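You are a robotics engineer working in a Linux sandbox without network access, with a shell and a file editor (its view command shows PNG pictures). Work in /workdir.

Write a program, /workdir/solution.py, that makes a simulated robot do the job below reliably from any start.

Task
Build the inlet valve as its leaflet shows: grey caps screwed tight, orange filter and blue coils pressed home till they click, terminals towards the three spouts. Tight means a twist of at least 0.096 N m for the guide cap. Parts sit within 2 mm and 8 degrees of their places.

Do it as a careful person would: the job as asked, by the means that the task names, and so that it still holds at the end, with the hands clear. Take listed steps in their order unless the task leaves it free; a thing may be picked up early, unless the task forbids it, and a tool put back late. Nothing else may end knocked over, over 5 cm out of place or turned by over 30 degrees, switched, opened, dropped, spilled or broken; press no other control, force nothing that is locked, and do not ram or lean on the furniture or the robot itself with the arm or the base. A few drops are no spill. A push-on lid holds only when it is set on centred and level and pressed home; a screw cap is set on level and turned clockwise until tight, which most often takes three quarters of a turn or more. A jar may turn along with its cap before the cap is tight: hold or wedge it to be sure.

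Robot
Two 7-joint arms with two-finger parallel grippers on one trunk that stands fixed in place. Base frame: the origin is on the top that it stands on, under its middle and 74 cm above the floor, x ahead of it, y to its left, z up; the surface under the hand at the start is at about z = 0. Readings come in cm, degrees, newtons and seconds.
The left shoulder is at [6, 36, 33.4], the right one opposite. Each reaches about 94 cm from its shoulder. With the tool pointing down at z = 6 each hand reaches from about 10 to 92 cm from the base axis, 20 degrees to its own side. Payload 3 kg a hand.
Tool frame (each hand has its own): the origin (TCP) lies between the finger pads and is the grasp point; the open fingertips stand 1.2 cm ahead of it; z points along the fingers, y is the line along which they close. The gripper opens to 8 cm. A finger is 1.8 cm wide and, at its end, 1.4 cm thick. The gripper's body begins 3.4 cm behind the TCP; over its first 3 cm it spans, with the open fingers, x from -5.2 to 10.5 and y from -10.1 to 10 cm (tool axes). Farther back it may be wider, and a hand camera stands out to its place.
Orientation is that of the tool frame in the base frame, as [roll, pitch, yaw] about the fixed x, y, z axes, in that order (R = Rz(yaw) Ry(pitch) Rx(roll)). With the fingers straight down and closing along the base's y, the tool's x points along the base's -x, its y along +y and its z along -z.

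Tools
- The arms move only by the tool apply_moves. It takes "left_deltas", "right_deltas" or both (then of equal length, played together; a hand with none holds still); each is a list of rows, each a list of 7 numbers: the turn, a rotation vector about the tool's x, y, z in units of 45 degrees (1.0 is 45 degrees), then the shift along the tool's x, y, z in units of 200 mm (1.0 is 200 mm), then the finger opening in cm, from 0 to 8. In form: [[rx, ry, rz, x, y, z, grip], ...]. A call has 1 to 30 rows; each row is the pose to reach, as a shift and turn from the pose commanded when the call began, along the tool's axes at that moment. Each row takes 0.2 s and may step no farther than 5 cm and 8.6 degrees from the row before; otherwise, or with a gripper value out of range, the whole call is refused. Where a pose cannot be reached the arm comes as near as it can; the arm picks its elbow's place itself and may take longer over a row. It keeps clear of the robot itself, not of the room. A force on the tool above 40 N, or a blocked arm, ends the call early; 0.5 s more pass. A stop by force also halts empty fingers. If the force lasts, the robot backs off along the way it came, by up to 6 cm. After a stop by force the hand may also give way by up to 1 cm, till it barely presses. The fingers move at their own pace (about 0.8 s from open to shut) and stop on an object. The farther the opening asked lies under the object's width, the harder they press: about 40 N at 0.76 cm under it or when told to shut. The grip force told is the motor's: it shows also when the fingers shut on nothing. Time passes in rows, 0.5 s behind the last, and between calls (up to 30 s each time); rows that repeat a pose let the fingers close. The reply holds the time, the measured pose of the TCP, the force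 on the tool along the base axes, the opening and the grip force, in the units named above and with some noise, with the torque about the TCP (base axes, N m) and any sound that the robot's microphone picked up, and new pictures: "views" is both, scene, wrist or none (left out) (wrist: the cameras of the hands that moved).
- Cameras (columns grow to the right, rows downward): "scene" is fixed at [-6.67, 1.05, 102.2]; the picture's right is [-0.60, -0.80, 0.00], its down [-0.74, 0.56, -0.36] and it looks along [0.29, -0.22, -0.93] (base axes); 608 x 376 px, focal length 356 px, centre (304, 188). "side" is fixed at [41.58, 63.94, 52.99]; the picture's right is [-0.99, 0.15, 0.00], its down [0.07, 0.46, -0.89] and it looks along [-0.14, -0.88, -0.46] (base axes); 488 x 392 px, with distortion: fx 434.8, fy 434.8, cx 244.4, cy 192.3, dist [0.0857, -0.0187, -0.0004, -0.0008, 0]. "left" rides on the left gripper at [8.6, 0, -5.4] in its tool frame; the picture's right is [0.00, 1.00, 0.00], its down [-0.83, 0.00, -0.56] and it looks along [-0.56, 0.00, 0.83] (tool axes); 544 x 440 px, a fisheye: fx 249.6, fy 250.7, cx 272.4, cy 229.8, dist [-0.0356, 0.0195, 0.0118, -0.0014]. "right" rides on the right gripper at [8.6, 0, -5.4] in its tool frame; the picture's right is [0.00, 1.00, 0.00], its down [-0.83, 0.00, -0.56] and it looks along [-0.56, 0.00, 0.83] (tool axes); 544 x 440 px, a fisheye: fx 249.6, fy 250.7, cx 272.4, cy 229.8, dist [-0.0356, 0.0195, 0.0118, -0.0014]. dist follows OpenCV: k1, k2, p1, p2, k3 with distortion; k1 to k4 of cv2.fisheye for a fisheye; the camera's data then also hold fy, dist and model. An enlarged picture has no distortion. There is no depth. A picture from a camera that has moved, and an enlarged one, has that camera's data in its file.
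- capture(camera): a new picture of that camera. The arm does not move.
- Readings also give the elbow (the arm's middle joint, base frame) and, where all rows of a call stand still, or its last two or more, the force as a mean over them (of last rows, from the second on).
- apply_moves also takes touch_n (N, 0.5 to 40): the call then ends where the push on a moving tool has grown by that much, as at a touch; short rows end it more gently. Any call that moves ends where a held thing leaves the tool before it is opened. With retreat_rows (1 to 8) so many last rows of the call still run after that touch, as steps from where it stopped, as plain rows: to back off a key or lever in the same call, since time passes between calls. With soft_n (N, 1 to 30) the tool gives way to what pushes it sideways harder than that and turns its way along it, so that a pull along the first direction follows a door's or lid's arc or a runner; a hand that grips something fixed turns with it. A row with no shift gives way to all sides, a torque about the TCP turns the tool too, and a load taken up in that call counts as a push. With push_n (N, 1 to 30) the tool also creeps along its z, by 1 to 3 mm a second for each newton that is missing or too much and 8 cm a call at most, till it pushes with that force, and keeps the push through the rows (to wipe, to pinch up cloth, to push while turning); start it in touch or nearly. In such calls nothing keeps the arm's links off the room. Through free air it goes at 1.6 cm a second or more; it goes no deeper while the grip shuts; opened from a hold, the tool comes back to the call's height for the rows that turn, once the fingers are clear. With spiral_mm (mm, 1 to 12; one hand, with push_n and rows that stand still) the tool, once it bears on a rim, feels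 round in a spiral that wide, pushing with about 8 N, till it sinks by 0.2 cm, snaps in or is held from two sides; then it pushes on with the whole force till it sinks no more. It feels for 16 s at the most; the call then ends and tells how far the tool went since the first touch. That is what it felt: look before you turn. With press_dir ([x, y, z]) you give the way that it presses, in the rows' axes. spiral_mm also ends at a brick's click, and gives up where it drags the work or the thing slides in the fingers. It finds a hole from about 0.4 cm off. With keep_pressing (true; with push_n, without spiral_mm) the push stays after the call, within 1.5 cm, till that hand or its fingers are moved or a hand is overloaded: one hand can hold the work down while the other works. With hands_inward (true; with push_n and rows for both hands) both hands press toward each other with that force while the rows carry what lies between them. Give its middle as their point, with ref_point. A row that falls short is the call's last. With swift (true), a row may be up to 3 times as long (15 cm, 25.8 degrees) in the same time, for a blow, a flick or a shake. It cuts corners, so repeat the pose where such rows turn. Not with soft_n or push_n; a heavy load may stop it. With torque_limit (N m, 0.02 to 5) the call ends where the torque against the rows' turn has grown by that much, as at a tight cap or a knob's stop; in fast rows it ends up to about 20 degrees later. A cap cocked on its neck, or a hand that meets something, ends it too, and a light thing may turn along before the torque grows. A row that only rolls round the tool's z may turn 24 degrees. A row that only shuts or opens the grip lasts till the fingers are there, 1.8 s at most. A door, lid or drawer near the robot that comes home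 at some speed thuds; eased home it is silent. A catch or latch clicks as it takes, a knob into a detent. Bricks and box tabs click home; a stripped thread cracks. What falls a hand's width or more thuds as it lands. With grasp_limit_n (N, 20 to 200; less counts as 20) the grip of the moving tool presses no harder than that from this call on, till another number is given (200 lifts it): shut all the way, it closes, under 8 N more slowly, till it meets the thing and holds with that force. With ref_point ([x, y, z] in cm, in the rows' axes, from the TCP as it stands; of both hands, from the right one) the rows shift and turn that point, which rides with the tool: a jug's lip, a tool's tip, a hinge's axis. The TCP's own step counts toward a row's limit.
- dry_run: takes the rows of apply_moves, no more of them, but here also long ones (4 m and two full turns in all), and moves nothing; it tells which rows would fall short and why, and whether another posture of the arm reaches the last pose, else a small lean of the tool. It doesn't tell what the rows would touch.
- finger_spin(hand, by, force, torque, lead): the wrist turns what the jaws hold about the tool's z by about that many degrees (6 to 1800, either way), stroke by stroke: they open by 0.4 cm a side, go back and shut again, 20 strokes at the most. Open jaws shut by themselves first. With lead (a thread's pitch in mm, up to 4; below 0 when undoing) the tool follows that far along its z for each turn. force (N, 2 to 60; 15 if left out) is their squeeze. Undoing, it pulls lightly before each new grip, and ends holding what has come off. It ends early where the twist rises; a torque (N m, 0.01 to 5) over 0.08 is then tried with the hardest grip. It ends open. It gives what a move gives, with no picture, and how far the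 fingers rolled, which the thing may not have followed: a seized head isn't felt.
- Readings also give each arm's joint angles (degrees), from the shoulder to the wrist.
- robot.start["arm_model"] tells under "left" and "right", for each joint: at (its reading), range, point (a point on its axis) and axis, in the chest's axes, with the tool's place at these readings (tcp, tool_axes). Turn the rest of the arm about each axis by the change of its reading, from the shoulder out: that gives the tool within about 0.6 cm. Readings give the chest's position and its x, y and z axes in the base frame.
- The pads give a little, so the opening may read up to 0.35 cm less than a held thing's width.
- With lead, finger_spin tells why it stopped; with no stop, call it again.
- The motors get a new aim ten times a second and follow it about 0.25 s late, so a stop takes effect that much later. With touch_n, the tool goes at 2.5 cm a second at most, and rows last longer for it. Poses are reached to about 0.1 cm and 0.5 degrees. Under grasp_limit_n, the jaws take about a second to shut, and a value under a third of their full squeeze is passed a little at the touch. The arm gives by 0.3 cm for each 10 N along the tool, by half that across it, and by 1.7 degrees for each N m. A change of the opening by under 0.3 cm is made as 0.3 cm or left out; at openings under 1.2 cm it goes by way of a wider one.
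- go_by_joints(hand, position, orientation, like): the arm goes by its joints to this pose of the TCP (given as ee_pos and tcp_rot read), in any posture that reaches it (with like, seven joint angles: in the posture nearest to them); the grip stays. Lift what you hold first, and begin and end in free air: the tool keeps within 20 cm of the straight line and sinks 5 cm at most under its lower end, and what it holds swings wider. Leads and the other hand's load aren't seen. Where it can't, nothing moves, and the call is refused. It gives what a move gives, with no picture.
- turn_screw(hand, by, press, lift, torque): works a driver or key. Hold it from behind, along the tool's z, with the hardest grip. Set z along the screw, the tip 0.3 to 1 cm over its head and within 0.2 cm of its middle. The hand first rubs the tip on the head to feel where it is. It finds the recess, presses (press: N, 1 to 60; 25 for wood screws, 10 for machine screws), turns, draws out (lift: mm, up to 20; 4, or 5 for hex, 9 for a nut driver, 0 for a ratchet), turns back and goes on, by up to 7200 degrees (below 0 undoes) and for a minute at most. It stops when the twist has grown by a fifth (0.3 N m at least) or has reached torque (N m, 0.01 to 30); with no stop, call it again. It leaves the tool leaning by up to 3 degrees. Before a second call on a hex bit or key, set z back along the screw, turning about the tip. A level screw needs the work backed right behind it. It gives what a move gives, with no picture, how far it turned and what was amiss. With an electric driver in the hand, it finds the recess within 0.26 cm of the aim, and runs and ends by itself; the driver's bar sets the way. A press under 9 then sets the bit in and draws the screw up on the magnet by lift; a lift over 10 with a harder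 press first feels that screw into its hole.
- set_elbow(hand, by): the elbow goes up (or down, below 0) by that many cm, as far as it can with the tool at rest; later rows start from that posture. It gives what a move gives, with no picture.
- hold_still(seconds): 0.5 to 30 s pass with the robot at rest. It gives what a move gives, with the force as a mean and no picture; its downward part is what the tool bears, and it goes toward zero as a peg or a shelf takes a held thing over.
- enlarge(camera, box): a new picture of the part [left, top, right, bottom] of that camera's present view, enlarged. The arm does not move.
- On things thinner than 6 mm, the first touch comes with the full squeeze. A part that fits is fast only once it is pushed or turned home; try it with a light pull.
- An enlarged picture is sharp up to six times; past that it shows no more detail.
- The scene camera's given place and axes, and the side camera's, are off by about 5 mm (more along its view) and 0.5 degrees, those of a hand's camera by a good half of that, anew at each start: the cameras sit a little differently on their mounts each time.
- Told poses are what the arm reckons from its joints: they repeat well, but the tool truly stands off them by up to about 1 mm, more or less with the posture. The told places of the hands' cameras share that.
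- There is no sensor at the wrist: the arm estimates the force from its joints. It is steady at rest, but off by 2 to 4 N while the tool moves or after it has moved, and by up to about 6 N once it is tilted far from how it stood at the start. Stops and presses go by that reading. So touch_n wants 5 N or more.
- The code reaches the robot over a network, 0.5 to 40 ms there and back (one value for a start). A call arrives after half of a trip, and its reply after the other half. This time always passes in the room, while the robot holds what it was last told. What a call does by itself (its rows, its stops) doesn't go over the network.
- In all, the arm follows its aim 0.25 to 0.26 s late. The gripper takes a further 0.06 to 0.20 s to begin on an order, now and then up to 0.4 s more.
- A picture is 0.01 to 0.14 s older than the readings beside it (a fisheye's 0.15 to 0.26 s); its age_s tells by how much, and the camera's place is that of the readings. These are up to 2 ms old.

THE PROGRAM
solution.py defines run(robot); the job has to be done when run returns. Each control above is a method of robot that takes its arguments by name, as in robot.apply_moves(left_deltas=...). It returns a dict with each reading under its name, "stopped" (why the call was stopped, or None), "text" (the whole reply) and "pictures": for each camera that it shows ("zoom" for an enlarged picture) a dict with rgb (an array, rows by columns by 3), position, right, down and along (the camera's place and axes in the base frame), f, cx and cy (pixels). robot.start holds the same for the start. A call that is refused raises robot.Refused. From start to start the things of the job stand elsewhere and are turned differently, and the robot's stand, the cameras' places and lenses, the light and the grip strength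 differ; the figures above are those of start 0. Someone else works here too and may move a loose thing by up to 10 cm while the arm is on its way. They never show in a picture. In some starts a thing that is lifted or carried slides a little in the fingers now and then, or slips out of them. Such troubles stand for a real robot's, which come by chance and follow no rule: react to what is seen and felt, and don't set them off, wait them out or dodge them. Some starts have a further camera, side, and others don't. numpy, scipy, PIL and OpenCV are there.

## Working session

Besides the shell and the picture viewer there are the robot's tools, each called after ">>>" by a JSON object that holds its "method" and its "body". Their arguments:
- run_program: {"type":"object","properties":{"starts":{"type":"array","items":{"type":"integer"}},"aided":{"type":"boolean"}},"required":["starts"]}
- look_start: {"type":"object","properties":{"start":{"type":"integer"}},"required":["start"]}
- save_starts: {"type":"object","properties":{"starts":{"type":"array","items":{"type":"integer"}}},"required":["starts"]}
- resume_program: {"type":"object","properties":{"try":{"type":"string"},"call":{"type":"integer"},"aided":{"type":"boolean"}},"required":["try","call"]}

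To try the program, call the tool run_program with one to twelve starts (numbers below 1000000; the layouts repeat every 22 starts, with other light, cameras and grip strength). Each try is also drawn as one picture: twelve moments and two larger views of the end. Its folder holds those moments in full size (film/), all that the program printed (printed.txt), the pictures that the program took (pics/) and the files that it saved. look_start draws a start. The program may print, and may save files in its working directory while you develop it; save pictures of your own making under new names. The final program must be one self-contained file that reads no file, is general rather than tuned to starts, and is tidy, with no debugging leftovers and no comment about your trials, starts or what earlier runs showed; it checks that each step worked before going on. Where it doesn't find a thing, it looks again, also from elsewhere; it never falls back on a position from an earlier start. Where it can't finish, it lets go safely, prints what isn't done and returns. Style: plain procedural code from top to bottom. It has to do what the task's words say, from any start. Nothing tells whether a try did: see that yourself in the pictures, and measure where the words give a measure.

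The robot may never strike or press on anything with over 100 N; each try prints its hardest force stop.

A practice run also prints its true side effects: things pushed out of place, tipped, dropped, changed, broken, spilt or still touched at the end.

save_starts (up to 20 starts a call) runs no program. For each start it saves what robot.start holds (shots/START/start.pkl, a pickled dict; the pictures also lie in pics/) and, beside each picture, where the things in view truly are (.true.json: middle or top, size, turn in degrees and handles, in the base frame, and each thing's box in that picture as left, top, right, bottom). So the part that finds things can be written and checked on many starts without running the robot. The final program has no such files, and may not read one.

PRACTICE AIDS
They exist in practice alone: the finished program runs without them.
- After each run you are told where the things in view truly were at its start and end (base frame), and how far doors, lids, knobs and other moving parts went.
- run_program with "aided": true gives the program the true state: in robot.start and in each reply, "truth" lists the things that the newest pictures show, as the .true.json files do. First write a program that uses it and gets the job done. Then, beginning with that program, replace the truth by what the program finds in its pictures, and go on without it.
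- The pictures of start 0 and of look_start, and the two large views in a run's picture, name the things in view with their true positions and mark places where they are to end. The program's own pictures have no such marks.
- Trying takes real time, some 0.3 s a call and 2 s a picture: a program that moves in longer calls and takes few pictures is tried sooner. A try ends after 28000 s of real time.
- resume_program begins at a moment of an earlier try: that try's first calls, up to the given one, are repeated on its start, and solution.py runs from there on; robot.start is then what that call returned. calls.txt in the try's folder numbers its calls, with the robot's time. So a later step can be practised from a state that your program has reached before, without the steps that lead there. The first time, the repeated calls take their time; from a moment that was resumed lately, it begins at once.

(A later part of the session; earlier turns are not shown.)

```bash
cd /workdir && cat src/g_work.py
```

```text
# ---------------------------------------------------------------- taking a part and setting it down

NEARBY = [(0, 0)] + [(0.3, yaw) for yaw in range(0, 360, 90)]


def look_at(hand, part):
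    """Finds a loose part again from close by; one that is gone, or that the hand keeps failing at, is forgotten."""
    kind, place = part["kind"], middle(part)
    view, found = close_view(hand, place, RADII[kind] + 2), [(0, part["pose"])]
    if part.get("propped") or part.get("moves") and tilt_of(part) > 1:
        found.append(best_fit(view, part, [turn(Z, yaw)[:3, 0] * far for far, yaw in NEARBY], ON_BENCH))
    if not part.get("propped"):
        score, part["pose"] = search(view, kind, place, 1.5)
        if score > 0.5:
            share = fit([view], part, ON_BENCH if tilt_of(part) < 1 else (0.3, 0.3, 0.1, 4, 4, 8))
            found.append((share, at_rest(kind, part["pose"])[1]))
    share, part["pose"] = max(found, key=lambda result: result[0])
    part["looks"] = part.get("looks", 0) + 1
    end_for_end = kind == "plunger" and tilt_of(part) > 45 and ribs_seen([view], part["pose"]) < 0.3
    if share < 0.4 or part["looks"] > 4 or end_for_end:
        forget(part)
        bench["last seen"] = place
        raise Trouble(f"a {kind} is not where it was thought to be")


def grips_part(hand, width):
    return 0.3 * width < now[hand + "_opening"] < width + 0.4 and now[hand + "_gripper_force"] > 1


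def go_in(act):
    """Takes the hand along an act's way to the pose over its goal."""
    unfinished.append(act["goal"])
    travel(act["hand"], act["posture"])
    for frame in act["way"][1:-1]:
        move(act["hand"], frame)


def withdraw(hand, height, back=Z):
    """Takes the hand back and up to a height, gently at first."""
    move(hand, pose(2 * back) @ tool(hand), pace=1.0, touch_n=15)
    if tool(hand)[2, 3] < height - 0.5:
        move(hand, pose(back * (height - tool(hand)[2, 3]) / back[2]) @ tool(hand))


def way_back(act):
    """The shift from an act's goal to the pose before it."""
    return act["way"][-2][:3, 3] - act["goal"][:3, 3]


def go_out(act):
    """Takes the hand back along the way by which it came."""
    withdraw(act["hand"], act["way"][-2][2, 3], unit(way_back(act)))
    for frame in act["way"][-3::-1]:
        move(act["hand"], frame)
    unfinished.pop()


def adapted(plan, earlier):
    """A planned grasp, now that its part is seen in another pose than earlier: made anew, or else kept as it was.

    None if neither will do.
    """
    hand, part, goal = plan["hand"], plan["part"], plan["goal"]
    anew = (grasp_of(part, plan["hold"], *plan["manner"]) if "hold" in plan
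            else dict(plan, goal=part["pose"] @ inv(earlier) @ goal))
    if anew is None or norm(spin_of(inv(goal) @ anew["goal"])) > 20 or angle_between(
            anew["inside"][:3, 2], plan["inside"][:3, 2]) > 20:
        return None
    over = pose(way_back(plan)) @ anew["goal"]
    joints, good = glided(hand, joints_of(hand)[None], tool(hand), over)
    if good[0] and glided(hand, joints, over, anew["goal"])[1][0] and add_room(anew) < np.inf:
        return anew
    slide = goal[:3, :3].T @ (middle(part) - carry(earlier, MIDDLES[part["kind"]]))
    kept = dict(plan, inside=pose(slide * (1, 0, 1)) @ plan["inside"], span=plan["span"] + 2 * abs(slide[1]), fits=False)
    return kept if norm(slide) < 0.6 and add_bite(dict(kept, askew=kept["span"])) + add_room(kept) < np.inf else None


def take(plan):
    """Goes to a part, looks at it and lifts it, unless it turns out to need another plan."""
    hand, part, earlier = plan["hand"], plan["part"], plan["part"]["pose"]
    set_opening(hand, plan["opening"])
    go_in(plan)
    look_at(hand, part)
    grasp = adapted(plan, earlier)
    if grasp is None:
        return
    goal = grasp["goal"]
    if grasp["opening"] != plan["opening"]:
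        set_opening(hand, grasp["opening"])
    move(hand, pose(way_back(plan)) @ goal)
    for far in (3, 0.5):
        lower(hand, pose(far * unit(way_back(plan))) @ goal)
    if glide(hand, goal, pace=0.15, touch_n=8)["stopped"]:
        if norm(tool(hand)[:3, 3] - goal[:3, 3]) > 0.3:
            raise Trouble(f"the fingers are held up over the {part['kind']}")
        ease_off(hand)
    set_opening(hand, 0.0, grasp_limit_n=20 if part["kind"] == "diaphragm" else 200)
    fits = plan["fits"] and grasp["fits"]
    if not fits and grasp["width"] + 0.3 < now[hand + "_opening"] < min(2 * RADII[part["kind"]], grasp["opening"] - 0.3):
        inside = inv(goal) @ part["pose"]
        grasp.update(width=now[hand + "_opening"], inside=pose(-carry(inside, MIDDLES[part["kind"]]) * Y) @ inside)
    if not grips_part(hand, grasp["width"]):
        set_opening(hand, grasp["opening"])
        raise Trouble(f"the fingers did not close on the {part['kind']}")
    missed = (inv(tool(hand)) @ goal)[:3, 3] * (1, 0, 1)
    held.update(hand=hand, kind=part["kind"], width=grasp["width"], inside=pose(missed) @ grasp["inside"],
                fits=fits, misses=0, moves=part.get("moves", 0) + 1)
    forget(part)
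    go_out(plan)
    look_at_held()


def drag(act):
    """Draws a part along with the shut fingertips; it then has to be found again."""
    hand, part = act["hand"], act["part"]
    forget(part)
    bench["last seen"] = middle(part) + act["shift"]
    set_opening(hand, 0.0)
    go_in(act)
    lower(hand, raised(act["goal"], 0.8))
    if glide(hand, raised(act["goal"], -0.3), pace=0.15, touch_n=6)["stopped"]:
        glide(hand, pose(act["shift"]) @ tool(hand), pace=0.3, push_n=6)
    withdraw(hand, act["way"][-2][2, 3])


def check_grip():
    hand, kind = held["hand"], held["kind"]
    if not grips_part(hand, held["width"]):
        bench["last seen"] = tool(hand)[:3, 3]
        held.clear()
        raise Trouble(f"the {kind} has left the fingers")


def look_at_held():
    """Sees whether the part is still in the fingers, and whether it has slid in them."""
    let_settle()
    check_grip()
    hand, kind = held["hand"], held["kind"]
    frame = tool(hand)
    squashed = frame @ np.diag([1, now[hand + "_opening"] / held["width"] if kind == "diaphragm" else 1, 1, 1])
    part = dict(kind=kind, pose=squashed @ held["inside"])
    view = close_view(hand, middle(part), RADII[kind] + 0.8)
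    across = unit(np.cross(frame[:3, 1], middle(part) - camera_of(view)[:3, 3]))
    share, seen = best_fit(view, part, [across * slide for slide in (0, 0.25, -0.25, 0.5, -0.5)],
                           (0.12, 0.03, 0.12, 0.5, 3, 0.5), axes=frame[:3, :3])
    seen = inv(squashed) @ seen
    slide = (carry(seen, MIDDLES[kind]) - carry(held["inside"], MIDDLES[kind])) * (1, 0, 1)
    swivel = spin_of(seen @ inv(held["inside"]))[1]
    if share > 0.4 and (abs(dot(frame[:3, :3] @ slide, across)) > 0.13 or abs(swivel) > 3):
        centre = pose(carry(held["inside"], MIDDLES[kind]))
        held["inside"] = pose(slide) @ centre @ turn(Y, swivel) @ inv(centre) @ held["inside"]


def ease_off(hand):
    """Takes back most of the push with which the hand bears on something; a pull would undo a catch."""
    push = now[hand + "_force"][2]
    if push > 10:
        back = steps_between(tool(hand), raised(tool(hand), 0.03 * (push - 7)), 0.3, 8)
        command("apply_moves", **rows_for(hand, back))


def let_go():
    """Opens the fingers, and returns the part's kind and pose."""
    hand = held["hand"]
    part = dict(kind=held["kind"], pose=tool(hand) @ held["inside"])
    ease_off(hand)
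    set_opening(hand, held["width"] + RELEASE)
    held.clear()
    return part


def set_down():
    """Stands the held part on a free spot of the bench."""
    act = plan_put_down()
    if act is None:
        raise Trouble(f"there is no room to set the {held['kind']} down")
    hand, goal = act["hand"], act["goal"]
    go_in(act)
    lower(hand, raised(goal, 2))
    look_at_held()
    glide(hand, raised(goal, -min(0.3, lowest_point(goal, held["width"]) - 0.05)), pace=0.15, touch_n=6)
    check_grip()
    width, moves = held["width"], held["moves"]
    part = let_go()
    things.append(dict(settled(part["kind"], part["pose"]), moves=moves))
    set_opening(hand, min(8.0, max(width + 2, 2 * HALVES[part["kind"]][1] + 1)))
    move(hand, tool(hand) @ pose(-2 * Z), pace=1.0)
    go_out(act)


# ---------------------------------------------------------------- fitting a part

TWIST = 0.15  # in N m, at which a cap is taken to be tight; 0.096 is asked for
PITCH = 2  # of a cap's thread, in mm
LEAST_TURN, MOST_TURN = 270, 1080  # that a cap takes till it is tight


def check_fitted(hand, part):
    """Looks whether a fitted part is in the pose that it should have; one that has snapped in is surely there."""
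    kind, home, centre = part["kind"], part["pose"], middle(part)
    view = close_view(hand, centre, RADII[kind] + 1)
    share = fit([view], part, (0.08, 0.08, 0.3, 4, 4, 4), widths=(0.25, 0.15, 0.1, 0.06, 0.04, 0.03))
    off, sight = middle(part) - centre, unit(centre - camera_of(view)[:3, 3])
    if share < (0.55 if kind == "diaphragm" else 0.4) and not FITS[kind]["push"]:
        forget(part)
        raise Trouble(f"a {kind} is not at its place")
    if share > 0.55 and (norm(off - 0.6 * dot(off, sight) * sight) > 0.3 or norm(spin_of(inv(home) @ part["pose"])) > 7):
        del part["place"]
        raise Trouble(f"a {kind} does not sit right")
    part["pose"] = home


def seen_shift(hand, place):
    """How far from its reckoned position a place of the valve is seen to be; what belongs under it is checked."""
    kind, x, y = place
    under = part_at(({"plunger": "diaphragm", "cap": "plunger", "coil": "cap"}.get(kind), x, y))
    if kind in ("plunger", "cap") and not part_at(place):
        check_fitted(hand, under)
    guide = under if kind in ("plunger", "coil") else all_of("valve")[0]
    reckoned, target = guide["pose"], home_of(place)[:3, 3]
    share = fit([close_view(hand, target, 2.8)], guide, (0.15, 0.15, 0.05, 0.1, 0.1, 0.1))
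    shift, guide["pose"] = carry(guide["pose"] @ inv(reckoned), target) - target, reckoned
    if share < 0.3:
        raise Trouble(f"the place for the {kind} does not look as it should")
    return pose(shift)


def snapped():
    """Whether a catch was heard to take, and not to let go again."""
    sounds = " ".join(heard)
    return max(sounds.rfind("snap"), sounds.rfind("click")) > sounds.rfind("pop")


def press_home(hand, goal, kind):
    """Lowers the held part till it touches, feels for the hole if it is on the rim, pushes, and tells if it is in."""
    entry, rest, push = (FITS[kind][name] for name in ("entry", "rest", "push"))

    def left():
        return tool(hand)[2, 3] - goal[2, 3] - rest

    lower(hand, raised(goal, entry + 0.6))
    heard.clear()
    glide(hand, raised(goal, -0.3), pace=0.12, touch_n=6)
    check_grip()
    for width in (3, 5):
        if left() > 0.22 and not snapped():
            stand(hand, 3, push_n=10, spiral_mm=width)
    if left() > 0.22 or not push:
        return left() <= 0.22
    for force in (push, 30):
        if not snapped():
            stand(hand, 8, push_n=force)
    return snapped()


def stroke(hand, cap, way, start):
    """Gives a cap a part of a turn, clockwise if way is 1, and tells whether its twist has stopped the fingers."""
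    reply = command("finger_spin", hand=hand, by=way * STROKE, force=60, torque=TWIST, lead=way * PITCH)
    cap["turned"] += way * abs(reply["fingers rolled"])
    stopped, posture = reply["stopped"] or "", joints_of(hand)
    set_opening(hand, max(now[hand + "_opening"], 1.8))
    move(hand, start)
    if "passed its limit" in stopped or "blocked" in stopped:
        refused[hand].append(posture)
        raise Trouble("the arm can't turn the cap in this posture")
    return "torque" in stopped or "too hard" in stopped


def tighten(hand, cap):
    """Turns a cap till it is tight, or till the arm needs another posture. One that jams at once is undone."""
    start = tool(hand)
    while not cap["tight"] and cap["turned"] < MOST_TURN:
        cap["tight"] = stroke(hand, cap, 1, start)
        joints = joints_of(hand)
        if leeway(joints) < 5 or not glided(hand, joints[None], start, start @ turn(Z, STROKE + 20))[1][0]:
            break
    if cap["tight"] and cap["turned"] < LEAST_TURN:
        for _ in range(LEAST_TURN // STROKE + 1):
            stroke(hand, cap, -1, start)
        del cap["place"]
        raise Trouble("the cap jams on its thread")
    if not cap["tight"] and cap["turned"] >= MOST_TURN:
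        del cap["place"]
        raise Trouble("the cap turns and does not get tight")


def return_to(cap):
    """Takes the fingers to a cap that is on its thread but not tight, and goes on turning it."""
    hand, grip = usable[0], grasp_of(cap, 0, 0)
    act = plan_fitting(hand, grip, cap["place"], [thing for thing in things if thing is not cap])
    if act is None:
        raise Trouble("there is no way to get at a cap")
    set_opening(hand, grip["width"] + 1.4)
    travel(hand, act["posture"])
    goal = seen_shift(hand, cap["place"]) @ act["goal"]
    move(hand, act["way"][1])
    lower(hand, raised(goal, 3))
    lower(hand, raised(goal, 0.2))
    tighten(hand, cap)
    withdraw(hand, act["way"][1][2, 3])


def insert(place):
    """Fits the held part at its place."""
    hand, kind = held["hand"], held["kind"]
    act = plan_fitting(hand, held, place, things)
    if act is None or held["misses"] > 1:
        held["fits"] = False
        return
    travel(hand, act["posture"])
    home, over = seen_shift(hand, place) @ act["home"], act["way"][1]
    move(hand, over)
    held["misses"] += 1
    lower(hand, raised(home @ inv(held["inside"]), FITS[kind]["entry"] + 1.2))
    look_at_held()
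    if not press_home(hand, home @ inv(held["inside"]), kind):
        raise Trouble(f"the {kind} does not go in")
    if not FITS[kind]["push"]:
        check_grip()
    let_go()
    part = dict(kind=kind, pose=home, propped=True, place=place, turned=0, tight=kind != "cap")
    things.append(part)
    if kind == "cap":
        tighten(hand, part)
    withdraw(hand, over[2, 3])
    if FITS[kind]["push"] and not snapped():
        del part["place"]
        raise Trouble(f"the {kind} has come loose again")
    if kind != "cap":
        check_fitted(hand, part)
    part["pose"] = home_of(place) @ turn(Z, spin_of(inv(home_of(place)) @ home)[2])


# ---------------------------------------------------------------- the job

MOST_STEPS, MOST_TROUBLES, MOST_SECONDS = 150, 25, 5000


def endangered_parts():
    """The parts that the growing valve would put out of reach."""
    parts = [part for kind in FITS for part in loose(kind) if not part.get("safe")]
    for part in parts:
        part["safe"] = bool(when_due(part["kind"], plan_fetch, [part]))
    return [part for part in parts if not part["safe"]]


def plan_any_fetch(parts):
    fallen = [part for part in parts if part.get("propped")]
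    return (plan_fetch(parts) or plan_fetch(fallen, ways_to_take=rough_grasps)
            or plan_fetch(parts, ways_to_take=stretched_grasps) or plan_fetch(parts, ways_to_take=rough_grasps))


def plan_to_free(parts):
    """A grasp of one of these parts to set it out anew, or else of a part that is in the way of one."""
    plan, known = plan_any_fetch(parts), list(things)
    for part in parts if plan is None else []:
        around = [near for kind in FITS for near in loose(kind) if 0 < norm(middle(near) - middle(part)) < 14]
        for near in around:
            forget(near)
        alone = around and plan_any_fetch([part])
        things[:] = known
        plan = plan or alone and plan_any_fetch([near for near in around if hand_gap(alone["goal"], alone["opening"], [near]) < 0.3])
    return plan or None


def next_step(place):
    """Does the next thing that is needed to fill a place."""
    slack_caps = [cap for cap in all_of("cap") if "place" in cap and not cap["tight"]]
    if slack_caps:
        return_to(slack_caps[0])
        return
    if held:
        if held["fits"] and held["kind"] == place[0]:
            insert(place)
        else:
            set_down()
        return
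    for kind in FITS:
        if len(all_of(kind)) < COUNTS[kind] and (kind not in given_up or kind == place[0] and not loose(kind)):
            look_for(kind)
    due = [part for part in loose(place[0]) if middle(part)[2] > 3.5] or loose(place[0])
    plan = place == PLACES[0] and plan_to_free(endangered_parts()) or plan_direct(due, place) or plan_to_free(due)
    if plan:
        take(plan)
        return
    act = plan_drag([part for part in due if tilt_of(part) > 15])
    if act:
        drag(act)
        return
    for part in due:
        forget(part)
        bench["last seen"] = middle(part)
    raise Trouble(f"there is no way to take a {place[0]}")


def recover():
    """After a trouble: notes a part that has left the fingers, lets go of one that is fast, and lifts the hands."""
    command("hold_still", seconds=1)
    if held and not grips_part(held["hand"], held["width"]):
        bench["last seen"] = tool(held["hand"])[:3, 3]
        held.clear()
    for hand in HANDS:
        for _ in range(2):
            if tool(hand)[2, 3] < HOVERS[-1] - 1:
                stopped = glide(hand, raised(tool(hand), HOVERS[-1] - tool(hand)[2, 3]), pace=1.0, touch_n=15)["stopped"]
                if stopped and held.get("hand") == hand:
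                    part = let_go()
                    things.append(dict(part, propped=True))


def worked(step, *arguments):
    """Does a step and tells whether it went without trouble."""
    try:
        step(*arguments)
    except Trouble as trouble:
        print(trouble)
        attempted(recover)
        return False
    return True


def build():
    """Fills one place after another."""
    troubles = 0
    for _ in range(MOST_STEPS):
        if next_place() and troubles < MOST_TROUBLES and now["time_s"] < MOST_SECONDS:
            troubles += not worked(next_step, next_place())


def leave_here():
    """Lowers the held part till it rests on whatever is under it, and lets go."""
    hand = held["hand"]
    glide(hand, raised(tool(hand), 0.2 - lowest_point(tool(hand), held["width"])), pace=1.0, touch_n=6)
    let_go()
    withdraw(hand, HOVER)


def clear_hands():
    """Puts down what is still held and parks the arms."""
    for step in (set_down, set_down, leave_here):
        if held:
            worked(step)
    for hand in usable:
        attempted(swing, hand, PARKED)


def run(given_robot):
    global robot
    robot = given_robot
    now.update(robot.start, settled=True)
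    for hand in HANDS:
        asked[hand], mount[hand] = 8.0, np.eye(4)
        lenses[hand] = view_of(robot.start["pictures"][hand], hand)
    for hand in HANDS:
        attempted(rise, hand, 38)
    if worked(take_stock) and worked(choose_builder):
        build()
    clear_hands()
    missing = [place[0] for place in PLACES if not part_at(place)]
    missing += ["tightening a cap" for cap in all_of("cap") if "place" in cap and not cap["tight"]]
    print("Not done: " + ", ".join(missing) if missing else "The valve is built.")
```

```bash
cd /workdir && cat src/f_seek.py src/e_survey.py src/c_camera.py
```

```text
# ---------------------------------------------------------------- looking for a part that has fallen or been moved

FAINT_MATCH = 0.55
LEAST_SHARE, SURE_SHARE = 0.45, 0.58
BASELINES = [[(3, 0, 0), (-8, 0, 0)]] + [[(ahead, -4.5, 0), (ahead, 4.5, 0)] for ahead in (-2, 4, -8)]


def empty_holes(kind):
    """The poses of a part in the free places of the valve and of the rack."""
    holes = [home_of(place) for place in PLACES if place[0] == kind]
    holes += [all_of("rack")[0]["pose"] @ pose(hole) for hole in RACK_HOLES if kind == "plunger"]
    return [hole for hole in holes if not any(norm(part["pose"][:3, 3] - hole[:3, 3]) < 1.5 for part in all_of(kind))]


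def gap_to_things(kind, frame):
    return min(gap_between(SHAPES[kind], HULLS[kind], frame, thing) for thing in things)


def at_rest(kind, frame):
    """Whether a pose is near one in which a part rests on the bench, the plate or the rack, and if so that pose."""
    centre, axis, level = carry(frame, MIDDLES[kind]), frame[:3, 2], 0
    for base in all_of("valve") + all_of("rack"):
        if distances(SHAPES[base["kind"]], carry(inv(base["pose"]), (*centre[:2], 0.5)))[0] < 0:
            level = SHAPES[base["kind"]][0, 7]
    tilts = [180] + [angle_between(attitude[:3, 2], Z) for attitude, _ in RESTS[kind]]
    axes = [(turn(Z, heading(axis)) @ turn(Y, tilt))[:3, 2] for tilt in set(np.round(tilts, 1))]
    righting = turn_onto(axis, max(axes, key=lambda rest: dot(rest, axis)))
    rested = raised(resting(kind, righting @ pose(axes=frame[:3, :3]), centre), level)
    near = norm(spin_of(righting)) < 8 and norm(carry(rested, MIDDLES[kind]) - centre) < 0.35
    return near, rested if near else frame


def poses_like(view, kind, frame):
    """The poses that a match may stand for: in several attitudes, on the bench or on something nearer to the camera."""
    place, unlike = carry(frame, MIDDLES[kind]), [frame]
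    for _, match in matches(view, kind, place, 0.8, RESTS[kind] + PROPPED):
        if len(unlike) < 7 and all(angle_between(match[:3, 2], known[:3, 2]) > 25 for known in unlike):
            unlike.append(match)
    sight = unit(camera_of(view)[:3, 3] - place)
    lifted = [pose(far * sight) @ match for match in unlike for far in np.arange(0.8, 10, 0.8)]
    return unlike + [match for match in lifted if gap_to_things(kind, match) < 0.3]


def look_again(survey):
    """Takes pictures of the survey once more, and returns what has changed in them."""
    hand = survey[0]["hand"]
    set_opening(hand, 8.0)
    travel(hand, survey[0]["posture"])
    return [changes_in(close_view(hand, earlier["aim"], 16), earlier) for earlier in survey]


def suspected_poses(kind):
    """For one place after another, the likeliest first: the poses that a missing part may have there, and how
    well it matches a change on the bench."""
    last = bench.pop("last seen", middle(all_of("valve")[0]))[:2]
    holes = sorted(empty_holes(kind), key=lambda hole: norm(hole[:2, 3] - last))
    while holes and norm(holes[0][:2, 3] - last) < 3:
        yield [holes.pop(0)], 0
    pairs = sorted(zip(bench["survey"][::2], bench["survey"][1::2]), key=lambda pair: norm(pair[0]["told"][:2, 3] - last))
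    visited = []
    for pair, post in [(pair, None) for pair in pairs] + [(None, post) for post in [last, *OTHER_POSTS]]:
        views = (attempted(look_again, pair) or []) if pair else scan([post])
        limit = len(visited) + 3
        for score, frame, view in likely_matches(kind, views):
            place = carry(frame, MIDDLES[kind])
            if (score > (FAINT_MATCH if pair else GOOD_MATCH + 0.1) and len(visited) < limit
                    and all(norm(place - known) > 1.2 for known in visited)):
                visited.append(place)
                yield poses_like(view, kind, frame), score if pair else 0
        while holes and pair is pairs[-1]:
            yield [holes.pop(0)], 0


def two_views(place, radius):
    """Two pictures of a place from close by, taken some way apart."""
    options = [dict(cost=abs(height - HOVER) / 3 + (hand != usable[0]) + number, hand=hand,
                    way=[pose((*place[:2], height)) @ pointing_down(yaw) @ pose(shift) for shift in shifts])
               for hand in usable for height in (*HOVERS, 20) for yaw in range(0, 360, 45)
               for number, shifts in enumerate(BASELINES)]
    post = cheapest(options, lambda act: add_way(act, [(0, act["way"])]))
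    if post is None:
        return None
    set_opening(post["hand"], 8.0)
    travel(post["hand"], post["posture"])
    first = close_view(post["hand"], place, radius)
    move(post["hand"], post["way"][1])
    return [first, close_view(post["hand"], place, radius)]


def doubt_about(part):
    """How unlikely a part's pose is: in the air, sunk into something, or where grasps have failed before."""
    kind, centre = part["kind"], middle(part)
    in_hole = any(norm(hole[:2, 3] - part["pose"][:2, 3]) < 0.3 for hole in empty_holes(kind)) and tilt_of(part) < 20
    gap, lowest = gap_to_things(kind, part["pose"]), carry(part["pose"], HULLS[kind])[:, 2].min()
    known = any(norm(centre - middle(thing)) < 1.5 * HALVES[kind].min() for thing in all_of(kind))
    failed = sum(norm(goal[:3, 3] - centre) < 2.5 for goal in unfinished)
    return (known + 0.3 * (lowest < -0.4 or gap < -0.35 and not in_hole) + 0.02 * failed
            + 0.15 * (gap > 0.25 and not at_rest(kind, part["pose"])[0]))


def ribs_seen(views, frame):
    """From 0 to 1, how plainly the pictures show the turns of a spring where a plunger in this pose has it."""
    line = carry(frame, np.outer(np.arange(2.65, 3.15, 0.03), Z))
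    steps = [np.median(np.abs(np.diff(sample(tints(view)[0], pixels(view, line)[None])))) for view in views]
    return min(1, np.mean(steps) / 0.08)


def examine(kind, frames):
    """Fits a part from these poses and others like them to two close pictures, and returns the best with its share."""
    places = [carry(frame, MIDDLES[kind]) for frame in frames]
    views = attempted(two_views, np.mean(places, axis=0), RADII[kind] + 2)
    if views is None:
        return None
    if len(frames) > 1:
        frames = frames + poses_like(views[0], kind, search(views[0], kind, places[0], 1.2)[1])
        frames += [frame @ pose(2.6 * Z) @ turn(Y, 180) for frame in frames if kind == "plunger" and abs(frame[2, 2]) < 0.6]
    parts = [dict(kind=kind, pose=frame, propped=True) for frame in frames]
    for part in parts:
        share = fit(views, part, (0.4, 0.4, 0.4, 12, 12, 12), widths=(0.35, 0.25, 0.18, 0.12, 0.07, 0.04, 0.03))
        part["share"] = share - doubt_about(part) + (kind == "plunger") * (0.35 * ribs_seen(views, part["pose"]) - 0.23)
        part["merit"] = part["share"] * len(seen_edges(views[0], part)[0]) ** 0.3
    part = max(parts, key=lambda part: part["merit"])
    if tilt_of(part) < 5:
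        centre = pose(middle(part))
        part["pose"] = centre @ turn_onto(part["pose"][:3, 2], Z) @ inv(centre) @ part["pose"]
    return dict(part, pose=at_rest(kind, part["pose"])[1])


def look_for(kind):
    """Looks for a missing part: in the holes that it was over, wherever the bench has changed, then from elsewhere."""
    best = dict(share=LEAST_SHARE)
    for frames, match in suspected_poses(kind):
        part = examine(kind, frames) or dict(kind=kind, pose=frames[0], share=match - 0.15)
        if part["share"] > (best["share"] if match else max(best["share"], SURE_SHARE)):
            best = part
        if best["share"] > SURE_SHARE:
            break
    if "pose" not in best:
        given_up.add(kind)
        raise Trouble(f"a {kind} is nowhere to be seen")
    things.append(best)
    draw_map(bench["views"])


# ---------------------------------------------------------------- taking stock of the bench

COUNTS = {"valve": 1, "rack": 1, "coil": 3, "filter": 1, "cap": 3, "diaphragm": 3, "plunger": 3}
CLUES = {"valve": LIGHT, "rack": WOOD, "coil": BLUE, "filter": ORANGE, "cap": GREY, "diaphragm": GREY, "plunger": PLAIN}
RACK_HOLES = ((-4.2, 0, 0.3), (0, 0, 0.3), (4.2, 0, 0.3))
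GOOD_MATCH = 0.6
ON_BENCH = (0.5, 0.5, 0.01, 0.1, 0.1, 8)
POSTS = ((34, 10), (29, -14), (34, -38), (29, -62))
OTHER_POSTS = ((24, -50), (40, -26), (24, -2), (38, 22))
OUTLOOKS = ((54, -48, 0), (54, -18, 0), (54, 12, 0), (34, 30, 90))  # x, y and yaw of a tool that looks back aslant


def all_of(kind):
    return [thing for thing in things if thing["kind"] == kind]


def forget(thing):
    things[:] = [known for known in things if known is not thing]


def map_grid(step, height=0.0):
    xs, ys = (np.arange(0, count, step) for count in MAP_CELLS[:2])
    return MAP_CORNER + np.stack(np.meshgrid(xs, ys, [height], indexing="ij"), -1)[:, :, 0]


def likely_places(view, kind):
    """The places where a picture shows a blob of the thing's colour and size, with some bench around it, that
    is not a part that is known already."""
    grid, size = map_grid(0.4, HALVES[kind].min()), RADII[kind] / 0.4
    places, parts = pixels(view, grid), [thing for thing in things if thing["kind"] in FITS]
    known = painted_over(np.zeros(view["rgb"].shape[:2], np.uint8), view, parts, 5)
    clue, top = sample(colour_map(view, CLUES[kind]) * (1 - known), places), sample(colour_map(view, BENCH), places)
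    blob = cv2.GaussianBlur(clue, (0, 0), size / 4) - cv2.GaussianBlur(clue, (0, 0), size)
    peaks = (blob == ndimage.maximum_filter(blob, int(size) + 1)) & (blob > 0.2)
    return grid[peaks & (cv2.GaussianBlur(top, (0, 0), 1.3 * size) > 0.15)]


def likely_matches(kind, views):
    """The score, pose and picture of each match for a thing that is not known yet, the best first."""
    found = [(*search(view, kind, place, 0.5 * RADII[kind] + 0.3), view) for view in views for place in likely_places(view, kind)]
    return sorted(found, key=lambda match: -match[0])


def find(kind, views):
    """Adds the best matches in these pictures to the things known, as many as are missing."""
    found = []
    for score, frame, view in likely_matches(kind, views) if len(all_of(kind)) < COUNTS[kind] else []:
        if score > GOOD_MATCH:
            thing = dict(kind=kind, pose=frame)
            share = fit([view], thing, ON_BENCH, widths=(0.3, 0.2, 0.1))
            found.append((score + share * (kind not in FITS), thing))
    for _, thing in sorted(found, key=lambda match: -match[0]):
        if len(all_of(kind)) < COUNTS[kind] and not any(norm(middle(thing) - middle(known)) < 1.5 for known in things):
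            things.append(thing)


def clear_map():
    """Begins the map anew: whatever has not been seen is taken to be in the way."""
    bench["heights"] = np.where(distances(SHAPES["stand"], map_grid(1)).min(-1) < 6, 0, TALLEST)
    bench["bare"], bench["side edge"] = np.zeros(MAP_CELLS[:2], bool), np.inf


def draw_map(views):
    """Carves the room above the bench by the rays that reach it, and sets the walls where the bench ends."""
    grid, fine, heights = map_grid(1), map_grid(0.2)[::5], bench["heights"]
    for view in views:
        bare = cv2.morphologyEx((colour_map(view, BENCH) > 0.7).astype(np.uint8), cv2.MORPH_OPEN, np.ones((3, 3)))
        _, labels, stats, _ = cv2.connectedComponentsWithStats(bare, connectivity=4)
        bare = bare * (stats[:, cv2.CC_STAT_AREA] > 600)[labels]
        seen = sample(cv2.erode(bare, np.ones((3, 3))), pixels(view, fine)) > 0
        bench["bare"] |= seen[:, ::5]
        near = fine[0, :, 1] > view["told"][1, 3] - 40
        bench["side edge"] = fine[0, near & (seen.sum(0) > 15), 1].min(initial=bench["side edge"])
        passed = cv2.erode(cv2.dilate(painted_over(bare, view, things, 9), np.ones((5, 5))), np.ones((9, 9)))
        for height in range(TALLEST):
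            heights[(sample(passed, pixels(view, grid + height * Z)) > 0) & (heights > height)] = height
    # Rays also pass under the sides of a slanted board, so each thing is taken to be as tall there as further in.
    inside = heights * (grid[..., 1] > bench["side edge"] + 4)
    heights = np.maximum(heights, ndimage.maximum_filter1d(inside, 17) * (inside > 1))
    free = heights[..., None] <= np.arange(MAP_CELLS[2])
    bench["distance"] = np.where(free, ndimage.distance_transform_edt(free) - 0.5, 0.5 - ndimage.distance_transform_edt(~free))
    arms = np.vstack([balls_at(hand, posture)[0] for hand in HANDS for posture in (joints_of(hand), PARKED)])
    taken = [carry(thing["pose"], HULLS[thing["kind"]])[:, 1].min() - 0.2 for thing in things]
    bench["side wall"] = min(bench["side edge"], arms[:, 1].min() - 5, *taken)
    bench["far wall"] = grid[bench["bare"].sum(1) > 10, 0, 0].max(initial=arms[:, 0].max() + 8)


def attempted(step, *arguments):
    """The result of a step, which is tried again after a trouble; None if it keeps failing."""
    for _ in range(3):
        try:
            return step(*arguments)
        except Trouble as trouble:
            print(trouble)
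    return None


def look_from(frames):
    """Takes a hand to one of these poses, the earlier the better, and maps what it sees; None if it can't."""
    post = cheapest([dict(cost=number // 2, hand=hand, way=[frame])
                     for hand in usable or HANDS for number, frame in enumerate(frames)],
                    lambda act: add_way(act, [(0, act["way"])]))
    if post is None:
        return None
    travel(post["hand"], post["posture"])
    bench["views"].append(wide_view(post["hand"]))
    draw_map(bench["views"][-1:])
    return post["hand"]


def scan(posts):
    """Looks straight down at the bench from over these places, and returns the enlarged pictures."""
    attitudes = [pointing_down(yaw, -CAMERA_SLANT) for yaw in (0, 180, 90, 270)]
    views = []
    for x, y in posts:
        if y > bench["side wall"] - 6:
            y = max(y, bench["side wall"] + 17)
            hand = attempted(look_from, [pose((x, y, 42) - carry(attitude, CAMERA)) @ attitude for attitude in attitudes])
            if hand:
                views += [dict(close_view(hand, aim, 16), aim=aim, posture=joints_of(hand))
                          for aim in np.array([(x - 12, y, 0.0), (x + 12, y, 0.0)])]
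    return views


def calibrate(hand):
    """Finds how a camera sits on its hand by turning the wrist over the valve, or else over the rack."""
    options = [dict(cost=(HOVER - height) / 4 + 6 * (thing["kind"] == "rack"), hand=hand, thing=thing,
                    way=[pose(thing["pose"][:3, 3] + height * Z) @ pointing_down(yaw) @ pose(-back * X) for back in (0, 7, 0)])
               for thing in all_of("valve") + all_of("rack") for height in HOVERS for yaw in range(0, 360, 30)]
    post = cheapest(options, lambda act: add_way(act, [(0, act["way"])]))
    if post is None:
        return False
    thing, views = post["thing"], []
    rolls = sorted((-165, -45, 75), key=lambda roll: -abs(roll - post["posture"][6]))
    for roll in rolls:
        travel(hand, np.append(post["posture"][:6], roll))
        if hand not in bench_tint:
            wide_view(hand)
        views.append(close_view(hand, middle(thing), 8.5))
    travel(hand, post["posture"])
    move(hand, post["way"][1])
    views.append(close_view(hand, middle(thing), 8.5))
    return fit(views, thing, (0.7, 0.7, 0.02, 0.1, 0.1, 2), widths=(0.7, 0.5, 0.3, 0.2, 0.12, 0.07, 0.04, 0.03),
               camera_leeways=(0.3,) * 6) > 0.4


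def take_stock():
    """Finds the valve, the rack and the parts, maps what else is there, and calibrates the cameras."""
    bench["views"], bench["survey"] = [], []
    views = bench["survey"]
    clear_map()
    draw_map([])
    for posts in (POSTS, OTHER_POSTS):
        if not (all_of("valve") and all_of("rack")):
            views += scan(posts)
            find("valve", bench["views"])
            find("rack", bench["views"])
    if not (all_of("valve") and all_of("rack")):
        raise Trouble("the valve or the plungers' rack is not to be seen")
    draw_map(bench["views"])
    for x, y, yaw in OUTLOOKS:
        y = max(y, bench["side wall"] + 15)
        attempted(look_from, [pose((x - back, y, 40)) @ pointing_down(yaw) for back in (0, 2, 4, 6, 8)])
    usable.extend([hand for hand in sorted(HANDS, key=change_cost) if attempted(calibrate, hand)])
    rack = all_of("rack")[0]
    fit([min(views, key=lambda view: norm(pixels(view, middle(rack)) - view["rgb"].shape[0] / 2))], rack, ON_BENCH,
        widths=(0.5, 0.3, 0.2, 0.1))
    things.extend(dict(kind="plunger", pose=rack["pose"] @ pose(hole), propped=True) for hole in RACK_HOLES)
    for kind in COUNTS:
        find(kind, views)
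    bench["laid out"] = [dict(thing) for thing in things[2:] if not thing.get("propped")]
    clear_map()
    draw_map(bench["views"])


# ---------------------------------------------------------------- cameras

def view_of(picture, hand):
    """A hand camera's picture with the pose at which the camera is told to be."""
    told = pose(picture["position"], np.column_stack([picture[axis] for axis in ("right", "down", "along")]))
    return dict(picture, hand=hand, told=told, tool=tool(hand), opening=now[hand + "_opening"])


def camera_of(view):
    return view["told"] @ mount[view["hand"]]


def pixels(view, points, camera=None):
    """Where points of the base frame show in a picture."""
    camera = camera_of(view) if camera is None else camera
    local = (points - camera[:3, 3]) @ camera[:3, :3]
    if view.get("model") == "fisheye":
        angle = np.minimum(np.arctan2(np.hypot(local[..., :1], local[..., 1:2]), local[..., 2:]), 1.5)
        flat = unit(local[..., :2]) * angle * np.polyval([*view["dist"][::-1], 1], angle ** 2)
    else:
        flat = local[..., :2] / np.maximum(local[..., 2:], 0.1)
    return flat * (view["f"], view.get("fy", view["f"])) + (view["cx"], view["cy"])


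def sample(image, places):
    """The image's values at a grid of pixel places, zero outside of it."""
    if not places.size:
        return np.zeros(places.shape[:2] + image.shape[2:])
    return cv2.remap(image, places.astype(np.float32), None, cv2.INTER_LINEAR)


def let_settle():
    """Waits till a picture shows the arm at rest."""
    if not now["settled"]:
        command("hold_still", seconds=0.5)


def wide_view(hand):
    let_settle()
    view = view_of(command("capture", camera=hand)["pictures"][hand], hand)
    if hand not in bench_tint:
        learn_bench_tint(view)
    return view


def close_view(hand, point, radius):
    """An enlarged picture of what lies within a radius of a point."""
    let_settle()
    lens = lenses[hand]
    camera = tool(hand) @ inv(lens["tool"]) @ lens["told"] @ mount[hand]
    half = lens["f"] * np.arctan(radius / norm(point - camera[:3, 3]))
    size = np.array(lens["rgb"].shape[1::-1]) - 1.0
    centre = np.clip(pixels(lens, point, camera), half, size - half)
    return view_of(command("enlarge", camera=hand, box=[*map(float, centre - half), *map(float, centre + half)])
                   ["pictures"]["zoom"], hand)
```

```bash
cd /workdir && for s in 24 26 27 30 33 34 36 37 40 41 42 43; do echo "== $s"; grep -n '!!' runs/042_start$s/log.txt | cut -c1-140 | head -14; done; cat dev/harness.py
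```

```text
== 24
342:!! a cap is not where it was thought to be
438:!! the left hand was stopped in row 3 (left hand): the force on the tool changed by as much as was asked; the commanded pose now lies on
770:!! The valve is built.
== 26
172:!! the fingers did not close on the diaphragm
180:!! a diaphragm is not where it was thought to be
852:!! the left hand does not get to where it should
858:!! The valve is built.
== 27
487:!! a plunger is not at its place
586:!! a plunger is nowhere to be seen
674:!! a plunger is nowhere to be seen
772:!! a plunger is nowhere to be seen
857:!! a plunger is nowhere to be seen
943:!! a plunger is nowhere to be seen
1039:!! a plunger is nowhere to be seen
1127:!! a plunger is nowhere to be seen
1218:!! a plunger is nowhere to be seen
1309:!! a plunger is nowhere to be seen
1402:!! a plunger is nowhere to be seen
1487:!! a plunger is nowhere to be seen
1569:!! a plunger is nowhere to be seen
1653:!! a plunger is nowhere to be seen
== 30
902:!! The valve is built.
== 33
857:!! The valve is built.
== 34
262:!! the left arm was stopped (left hand): the held thing left the tool; the commanded pose is now the measured one
894:!! The valve is built.
== 36
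691:!! the right hand was stopped in row 2 (right hand): the force on the tool changed by as much as was asked; the commanded pose now lies 
704:!! the right hand was stopped in row 2 (right hand): the force on the tool changed by as much as was asked; the commanded pose now lies 
716:!! the right hand was stopped in row 3 (right hand): the force on the tool changed by as much as was asked; the commanded pose now lies 
726:!! a cap is not where it was thought to be
1013:!! The valve is built.
== 37
436:!! a cap is not where it was thought to be
871:!! The valve is built.
== 40
636:!! the right hand was stopped in row 3 (right hand): the force on the tool changed by as much as was asked; the commanded pose now lies 
649:!! the right hand was stopped in row 2 (right hand): the force on the tool changed by as much as was asked; the commanded pose now lies 
921:!! The valve is built.
== 41
634:!! the fingers did not close on the coil
641:!! a coil is not where it was thought to be
855:!! The valve is built.
== 42
849:!! The valve is built.
== 43
411:!! a cap is not where it was thought to be
898:!! The valve is built.


# ================================================================ dev harness
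import pickle, time, re, traceback, builtins
np.set_printoptions(precision=2, suppress=True, linewidth=200)
_log = open('log.txt', 'w'); _views = []; _calls = [0]; _t0 = time.time()
_KIND = {'valve diaphragm': 'diaphragm', 'valve plunger': 'plunger', 'guide cap': 'cap', 'valve coil': 'coil', 'inlet filter': 'filter'}
def L(*a): builtins.print(*a, file=_log, flush=True)
def print(*a): L('!!', *a); builtins.print(str(a[0])[:90])
def _truth(kind, at):
    c = [t for t in now.get('truth') or [] if _KIND.get(t['name']) == kind]
    if not c: return ''
    t = min(c, key=lambda t: norm(np.array(t['centre']) - at)); return f"TRUE {t['centre']} tilt {t['tilt']} yaw {t['yaw']}"
_command = command
def command(name, **k):
    _calls[0] += 1
    try: r = _command(name, **k)
    except Trouble as e: L(f'  #{_calls[0]} REFUSED', str(e)[:250], np.round(k.get('like', []))); raise
    h = k.get('hand') or k.get('camera') or next((h for h in HANDS if h + '_deltas' in k), None)
    if name in ('apply_moves', 'go_by_joints', 'finger_spin'):
        o = {a: b for a, b in k.items() if not a.endswith('deltas') and a not in ('hand', 'position', 'orientation', 'like')}
        extra = [l.split('; the commanded')[0].replace('the force on the tool changed by as much as was asked', 'TOUCH') for l in r['text'].split('\n') if l.strip() and not re.match(r'(left_|right_|time|chest|stops so far|about the tool|Picture|picture|left joints|right joints)', l)]
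        d = f"dq {np.abs(joints_of(h) - k['like']).max():.0f}" if 'like' in k else f"n{len(k[h + '_deltas'])}" if name == 'apply_moves' else ''
        L(f"  #{_calls[0]} {r['time_s']:.0f}s {name[:2]} {h[0]} {d} {o or ''} {tool(h)[:3, 3]} q{joints_of(h).round().astype(int)} F{r[h + '_force']} op {r[h + '_opening']} {r[h + '_gripper_force']}", *[e[:330] for e in extra])
    return r
_view_of = view_of
def view_of(p, hand):
    v = _view_of(p, hand); v['n'] = _calls[0]; return v
def _slim(v): return {k: x for k, x in v.items() if k in ('position','right','down','along','f','fy','cx','cy','dist','model','hand','told','tool','opening','n','aim','posture')}
_fit = fit
def fit(views, thing, leeways, **k):
    import sys; who = sys._getframe(2).f_code.co_name; p0 = thing['pose'].copy(); m0 = middle(thing)
    if who in ('best_fit', 'examine'): return _fit(views, thing, leeways, **k)
    rec = dict(who=who, views=[_slim(v) for v in views], kind=thing['kind'], start=p0, things=[dict(t) for t in things if t is not thing], mount=dict(mount), tint=dict(bench_tint), truth=now.get('truth'), leeways=leeways, k=k)
    s = _fit(views, thing, leeways, **k); rec.update(end=thing['pose'].copy(), share=s); _views.append(rec)
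    A = k.get('axes', np.eye(3))
    L(f" fit[{len(_views) - 1}] {who} {thing['kind']} share {s:.2f} at {middle(thing)} tilt {tilt_of(thing):.1f} moved {(middle(thing) - m0) @ A} {spin_of(thing['pose'] @ inv(p0)) @ A}", _truth(thing['kind'], middle(thing)) if who != 'find' else '')
    return s
_best_fit = best_fit
def best_fit(view, thing, shifts, leeways, **k):
    import sys; who = sys._getframe(1).f_code.co_name; p0 = thing['pose'].copy(); m0 = middle(thing)
    rec = dict(who=who, views=[_slim(view)], kind=thing['kind'], start=p0, things=[dict(t) for t in things if t is not thing], mount=dict(mount), tint=dict(bench_tint), truth=now.get('truth'), leeways=leeways, k=k, shifts=shifts)
    s, p = _best_fit(view, thing, shifts, leeways, **k); rec.update(end=p, share=s); _views.append(rec)
    A = k.get('axes', np.eye(3)); t = dict(thing, pose=p)
    L(f" fit[{len(_views) - 1}] {who} {thing['kind']} share {s:.2f} at {middle(t)} tilt {tilt_of(t):.1f} moved {(middle(t) - m0) @ A} {spin_of(p @ inv(p0)) @ A}", _truth(thing['kind'], middle(t)))
    return s, p
_search = search
def search(view, kind, place, radius):
    import sys; who = sys._getframe(2).f_code.co_name
    s, f = _search(view, kind, place, radius)
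    if who == 'look_at': L(f" search {who[:7]} {kind} {s:.2f} {carry(f, MIDDLES[kind])} off {norm((carry(f, MIDDLES[kind]) - place)[:2]):.2f} tilt {angle_between(f[:3, 2], Z):.0f}")
    return s, f
_take = take
def take(p):
    L(f"TAKE {p['kind']} {p['hand']} at {middle(p['part'])} hold {p.get('hold', 'R')} {p.get('manner', (0, round(p['width'], 1)))[1]} {p.get('manner', ())[3:]} lean {np.degrees(np.arcsin(-p['goal'][2, 0])):.0f} fits {p['fits']} cost {p['cost']:.1f} open {p['opening']:.1f} way {len(p['way'])} h{p['way'][-2][2, 3]:.0f} #{_calls[0]} real {time.time() - _t0:.0f}"); _take(p)
_plan_put_down = plan_put_down
def plan_put_down():
    a = _plan_put_down()
    if a: L(f"PUT {held['kind']} at {np.array(a['spot'])} lean {np.degrees(np.arcsin(-a['goal'][2, 0])):.0f} tilt {angle_between((a['goal'] @ held['inside'])[:3, 2], Z):.0f} cost {a['cost']:.1f} goal z {a['goal'][2, 3]:.2f} #{_calls[0]}")
    return a
_insert = insert
def insert(place): L('INSERT', place, f'#{_calls[0]}'); _insert(place)
_press_home = press_home
def press_home(hand, goal, *a):
    L(' goal', goal[:3, 3]); r = _press_home(hand, goal, *a); L(' LEFT', held['kind'], tool(hand)[:3, 3] - goal[:3, 3], r); return r
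_choose_builder = choose_builder
def choose_builder():
    _choose_builder(); bench['BUILT'] = 1; pickle.dump([{k: x for k, x in v.items() if k != 'colours'} for v in bench['survey']], open('survey.pkl', 'wb')); L('BUILDER', usable, {h: (mount[h][:3, 3], spin_of(mount[h])) for h in HANDS}, bench['side wall'], bench['far wall'], len(things), f'real {time.time() - _t0:.0f}')
    pickle.dump((things, dict({k: v for k, v in bench.items() if k not in ('views', 'distance', 'survey')}, real=1, usable=usable, views=[_slim(v) for v in bench['views']], mount=mount, tint=bench_tint)), open('stock.pkl', 'wb'))
_exams = []; _seen = []
_two_views = two_views
def two_views(*a):
    v = _two_views(*a); _seen[:] = v or []; return v
_examine = examine
def examine(kind, frames):
    _seen.clear(); t0 = time.process_time(); p = _examine(kind, frames)
    if p is None: L('EXAM none', carry(frames[0], MIDDLES[kind]), _truth(kind, frames[0][:3, 3])); return p
    _exams.append(dict(kind=kind, frames=frames, views=[_slim(v) for v in _seen], things=[dict(t) for t in things], mount=dict(mount), tint=dict(bench_tint), truth=now.get('truth'), result=dict(p)))
    L(f"EXAM[{len(_exams) - 1}] {kind} n{len(frames)} share {p['share']:.2f} at {middle(p)} tilt {tilt_of(p):.0f} {p.get('propped')}", _truth(kind, middle(p)), f'{time.process_time() - t0:.0f}s'); return p
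_likely_matches = likely_matches
def likely_matches(kind, views):
    m = _likely_matches(kind, views)
    if 'BUILT' in bench:
        _exams.append(dict(kind=kind, scan=[_slim(v) for v in views], things=[dict(t) for t in things], mount=dict(mount), tint=dict(bench_tint), truth=now.get('truth')))
        L(f"CAND[{len(_exams) - 1}] {kind} {len(m)}", *[f"{s:.2f}{carry(f, MIDDLES[kind])[:2].round(1)}" for s, f, v in m[:6]], [t['centre'] for t in now.get('truth') or [] if _KIND.get(t['name']) == kind and not any(norm(np.array(t['centre']) - middle(k)) < 0.9 for k in all_of(kind))])
    return m
_states = {}
_STATE = ('things', 'bench', 'mount', 'bench_tint', 'asked', 'held', 'usable', 'refused', 'fitting_costs', 'unfinished', 'given_up')
_next_step = next_step
def next_step(place):
    st = {k: globals()[k] for k in _STATE}; st['bench'] = {k: v for k, v in bench.items() if k not in ('views', 'distance', 'survey')}
    _states[_calls[0]] = pickle.dumps(st); L(f'STEP #{_calls[0]}'); _next_step(place)
import resource
_cpu = {}
def _timed(name):
    f = globals()[name]
    def g(*a, **k):
        t = time.process_time()
        try: return f(*a, **k)
        finally: _cpu[name] = _cpu.get(name, 0) + time.process_time() - t
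    globals()[name] = g
for _n in ('take_stock', 'plan_put_down', 'plan_fetch', 'plan_direct', 'plan_fitting', 'route', 'fit', 'search', 'draw_map', 'command'): _timed(_n)
RESUME = None
_run = run
def _resume(r):
    global robot
    robot = r; folder, call = RESUME
    states, lens = pickle.load(open(f'/workdir/runs/{folder}/states.pkl', 'rb'))
    for k, v in pickle.loads(states[call]).items(): globals()[k].extend(v) if isinstance(v, list) else globals()[k].update(v)
    lenses.update(lens); now.update(r.start, settled=False); _calls[0] = call; bench['views'] = []; bench['survey'] = pickle.load(open(f'/workdir/runs/{folder}/survey.pkl', 'rb')); pickle.dump(bench['survey'], open('survey.pkl', 'wb')); draw_map([])
    build(); clear_hands()
def run(r):
    try: _resume(r) if RESUME else _run(r)
    except Exception: L(traceback.format_exc()); builtins.print(traceback.format_exc()[-300:])
    pickle.dump((_states, lenses), open('states.pkl', 'wb')); pickle.dump(_views, open('fits.pkl', 'wb')); pickle.dump(_exams, open('exams.pkl', 'wb')); L(f"END {now['time_s']:.0f}s real {time.time() - _t0:.0f} cpu {time.process_time():.0f} rss {resource.getrusage(0).ru_maxrss >> 10}", {k: round(v) for k, v in _cpu.items()})
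```

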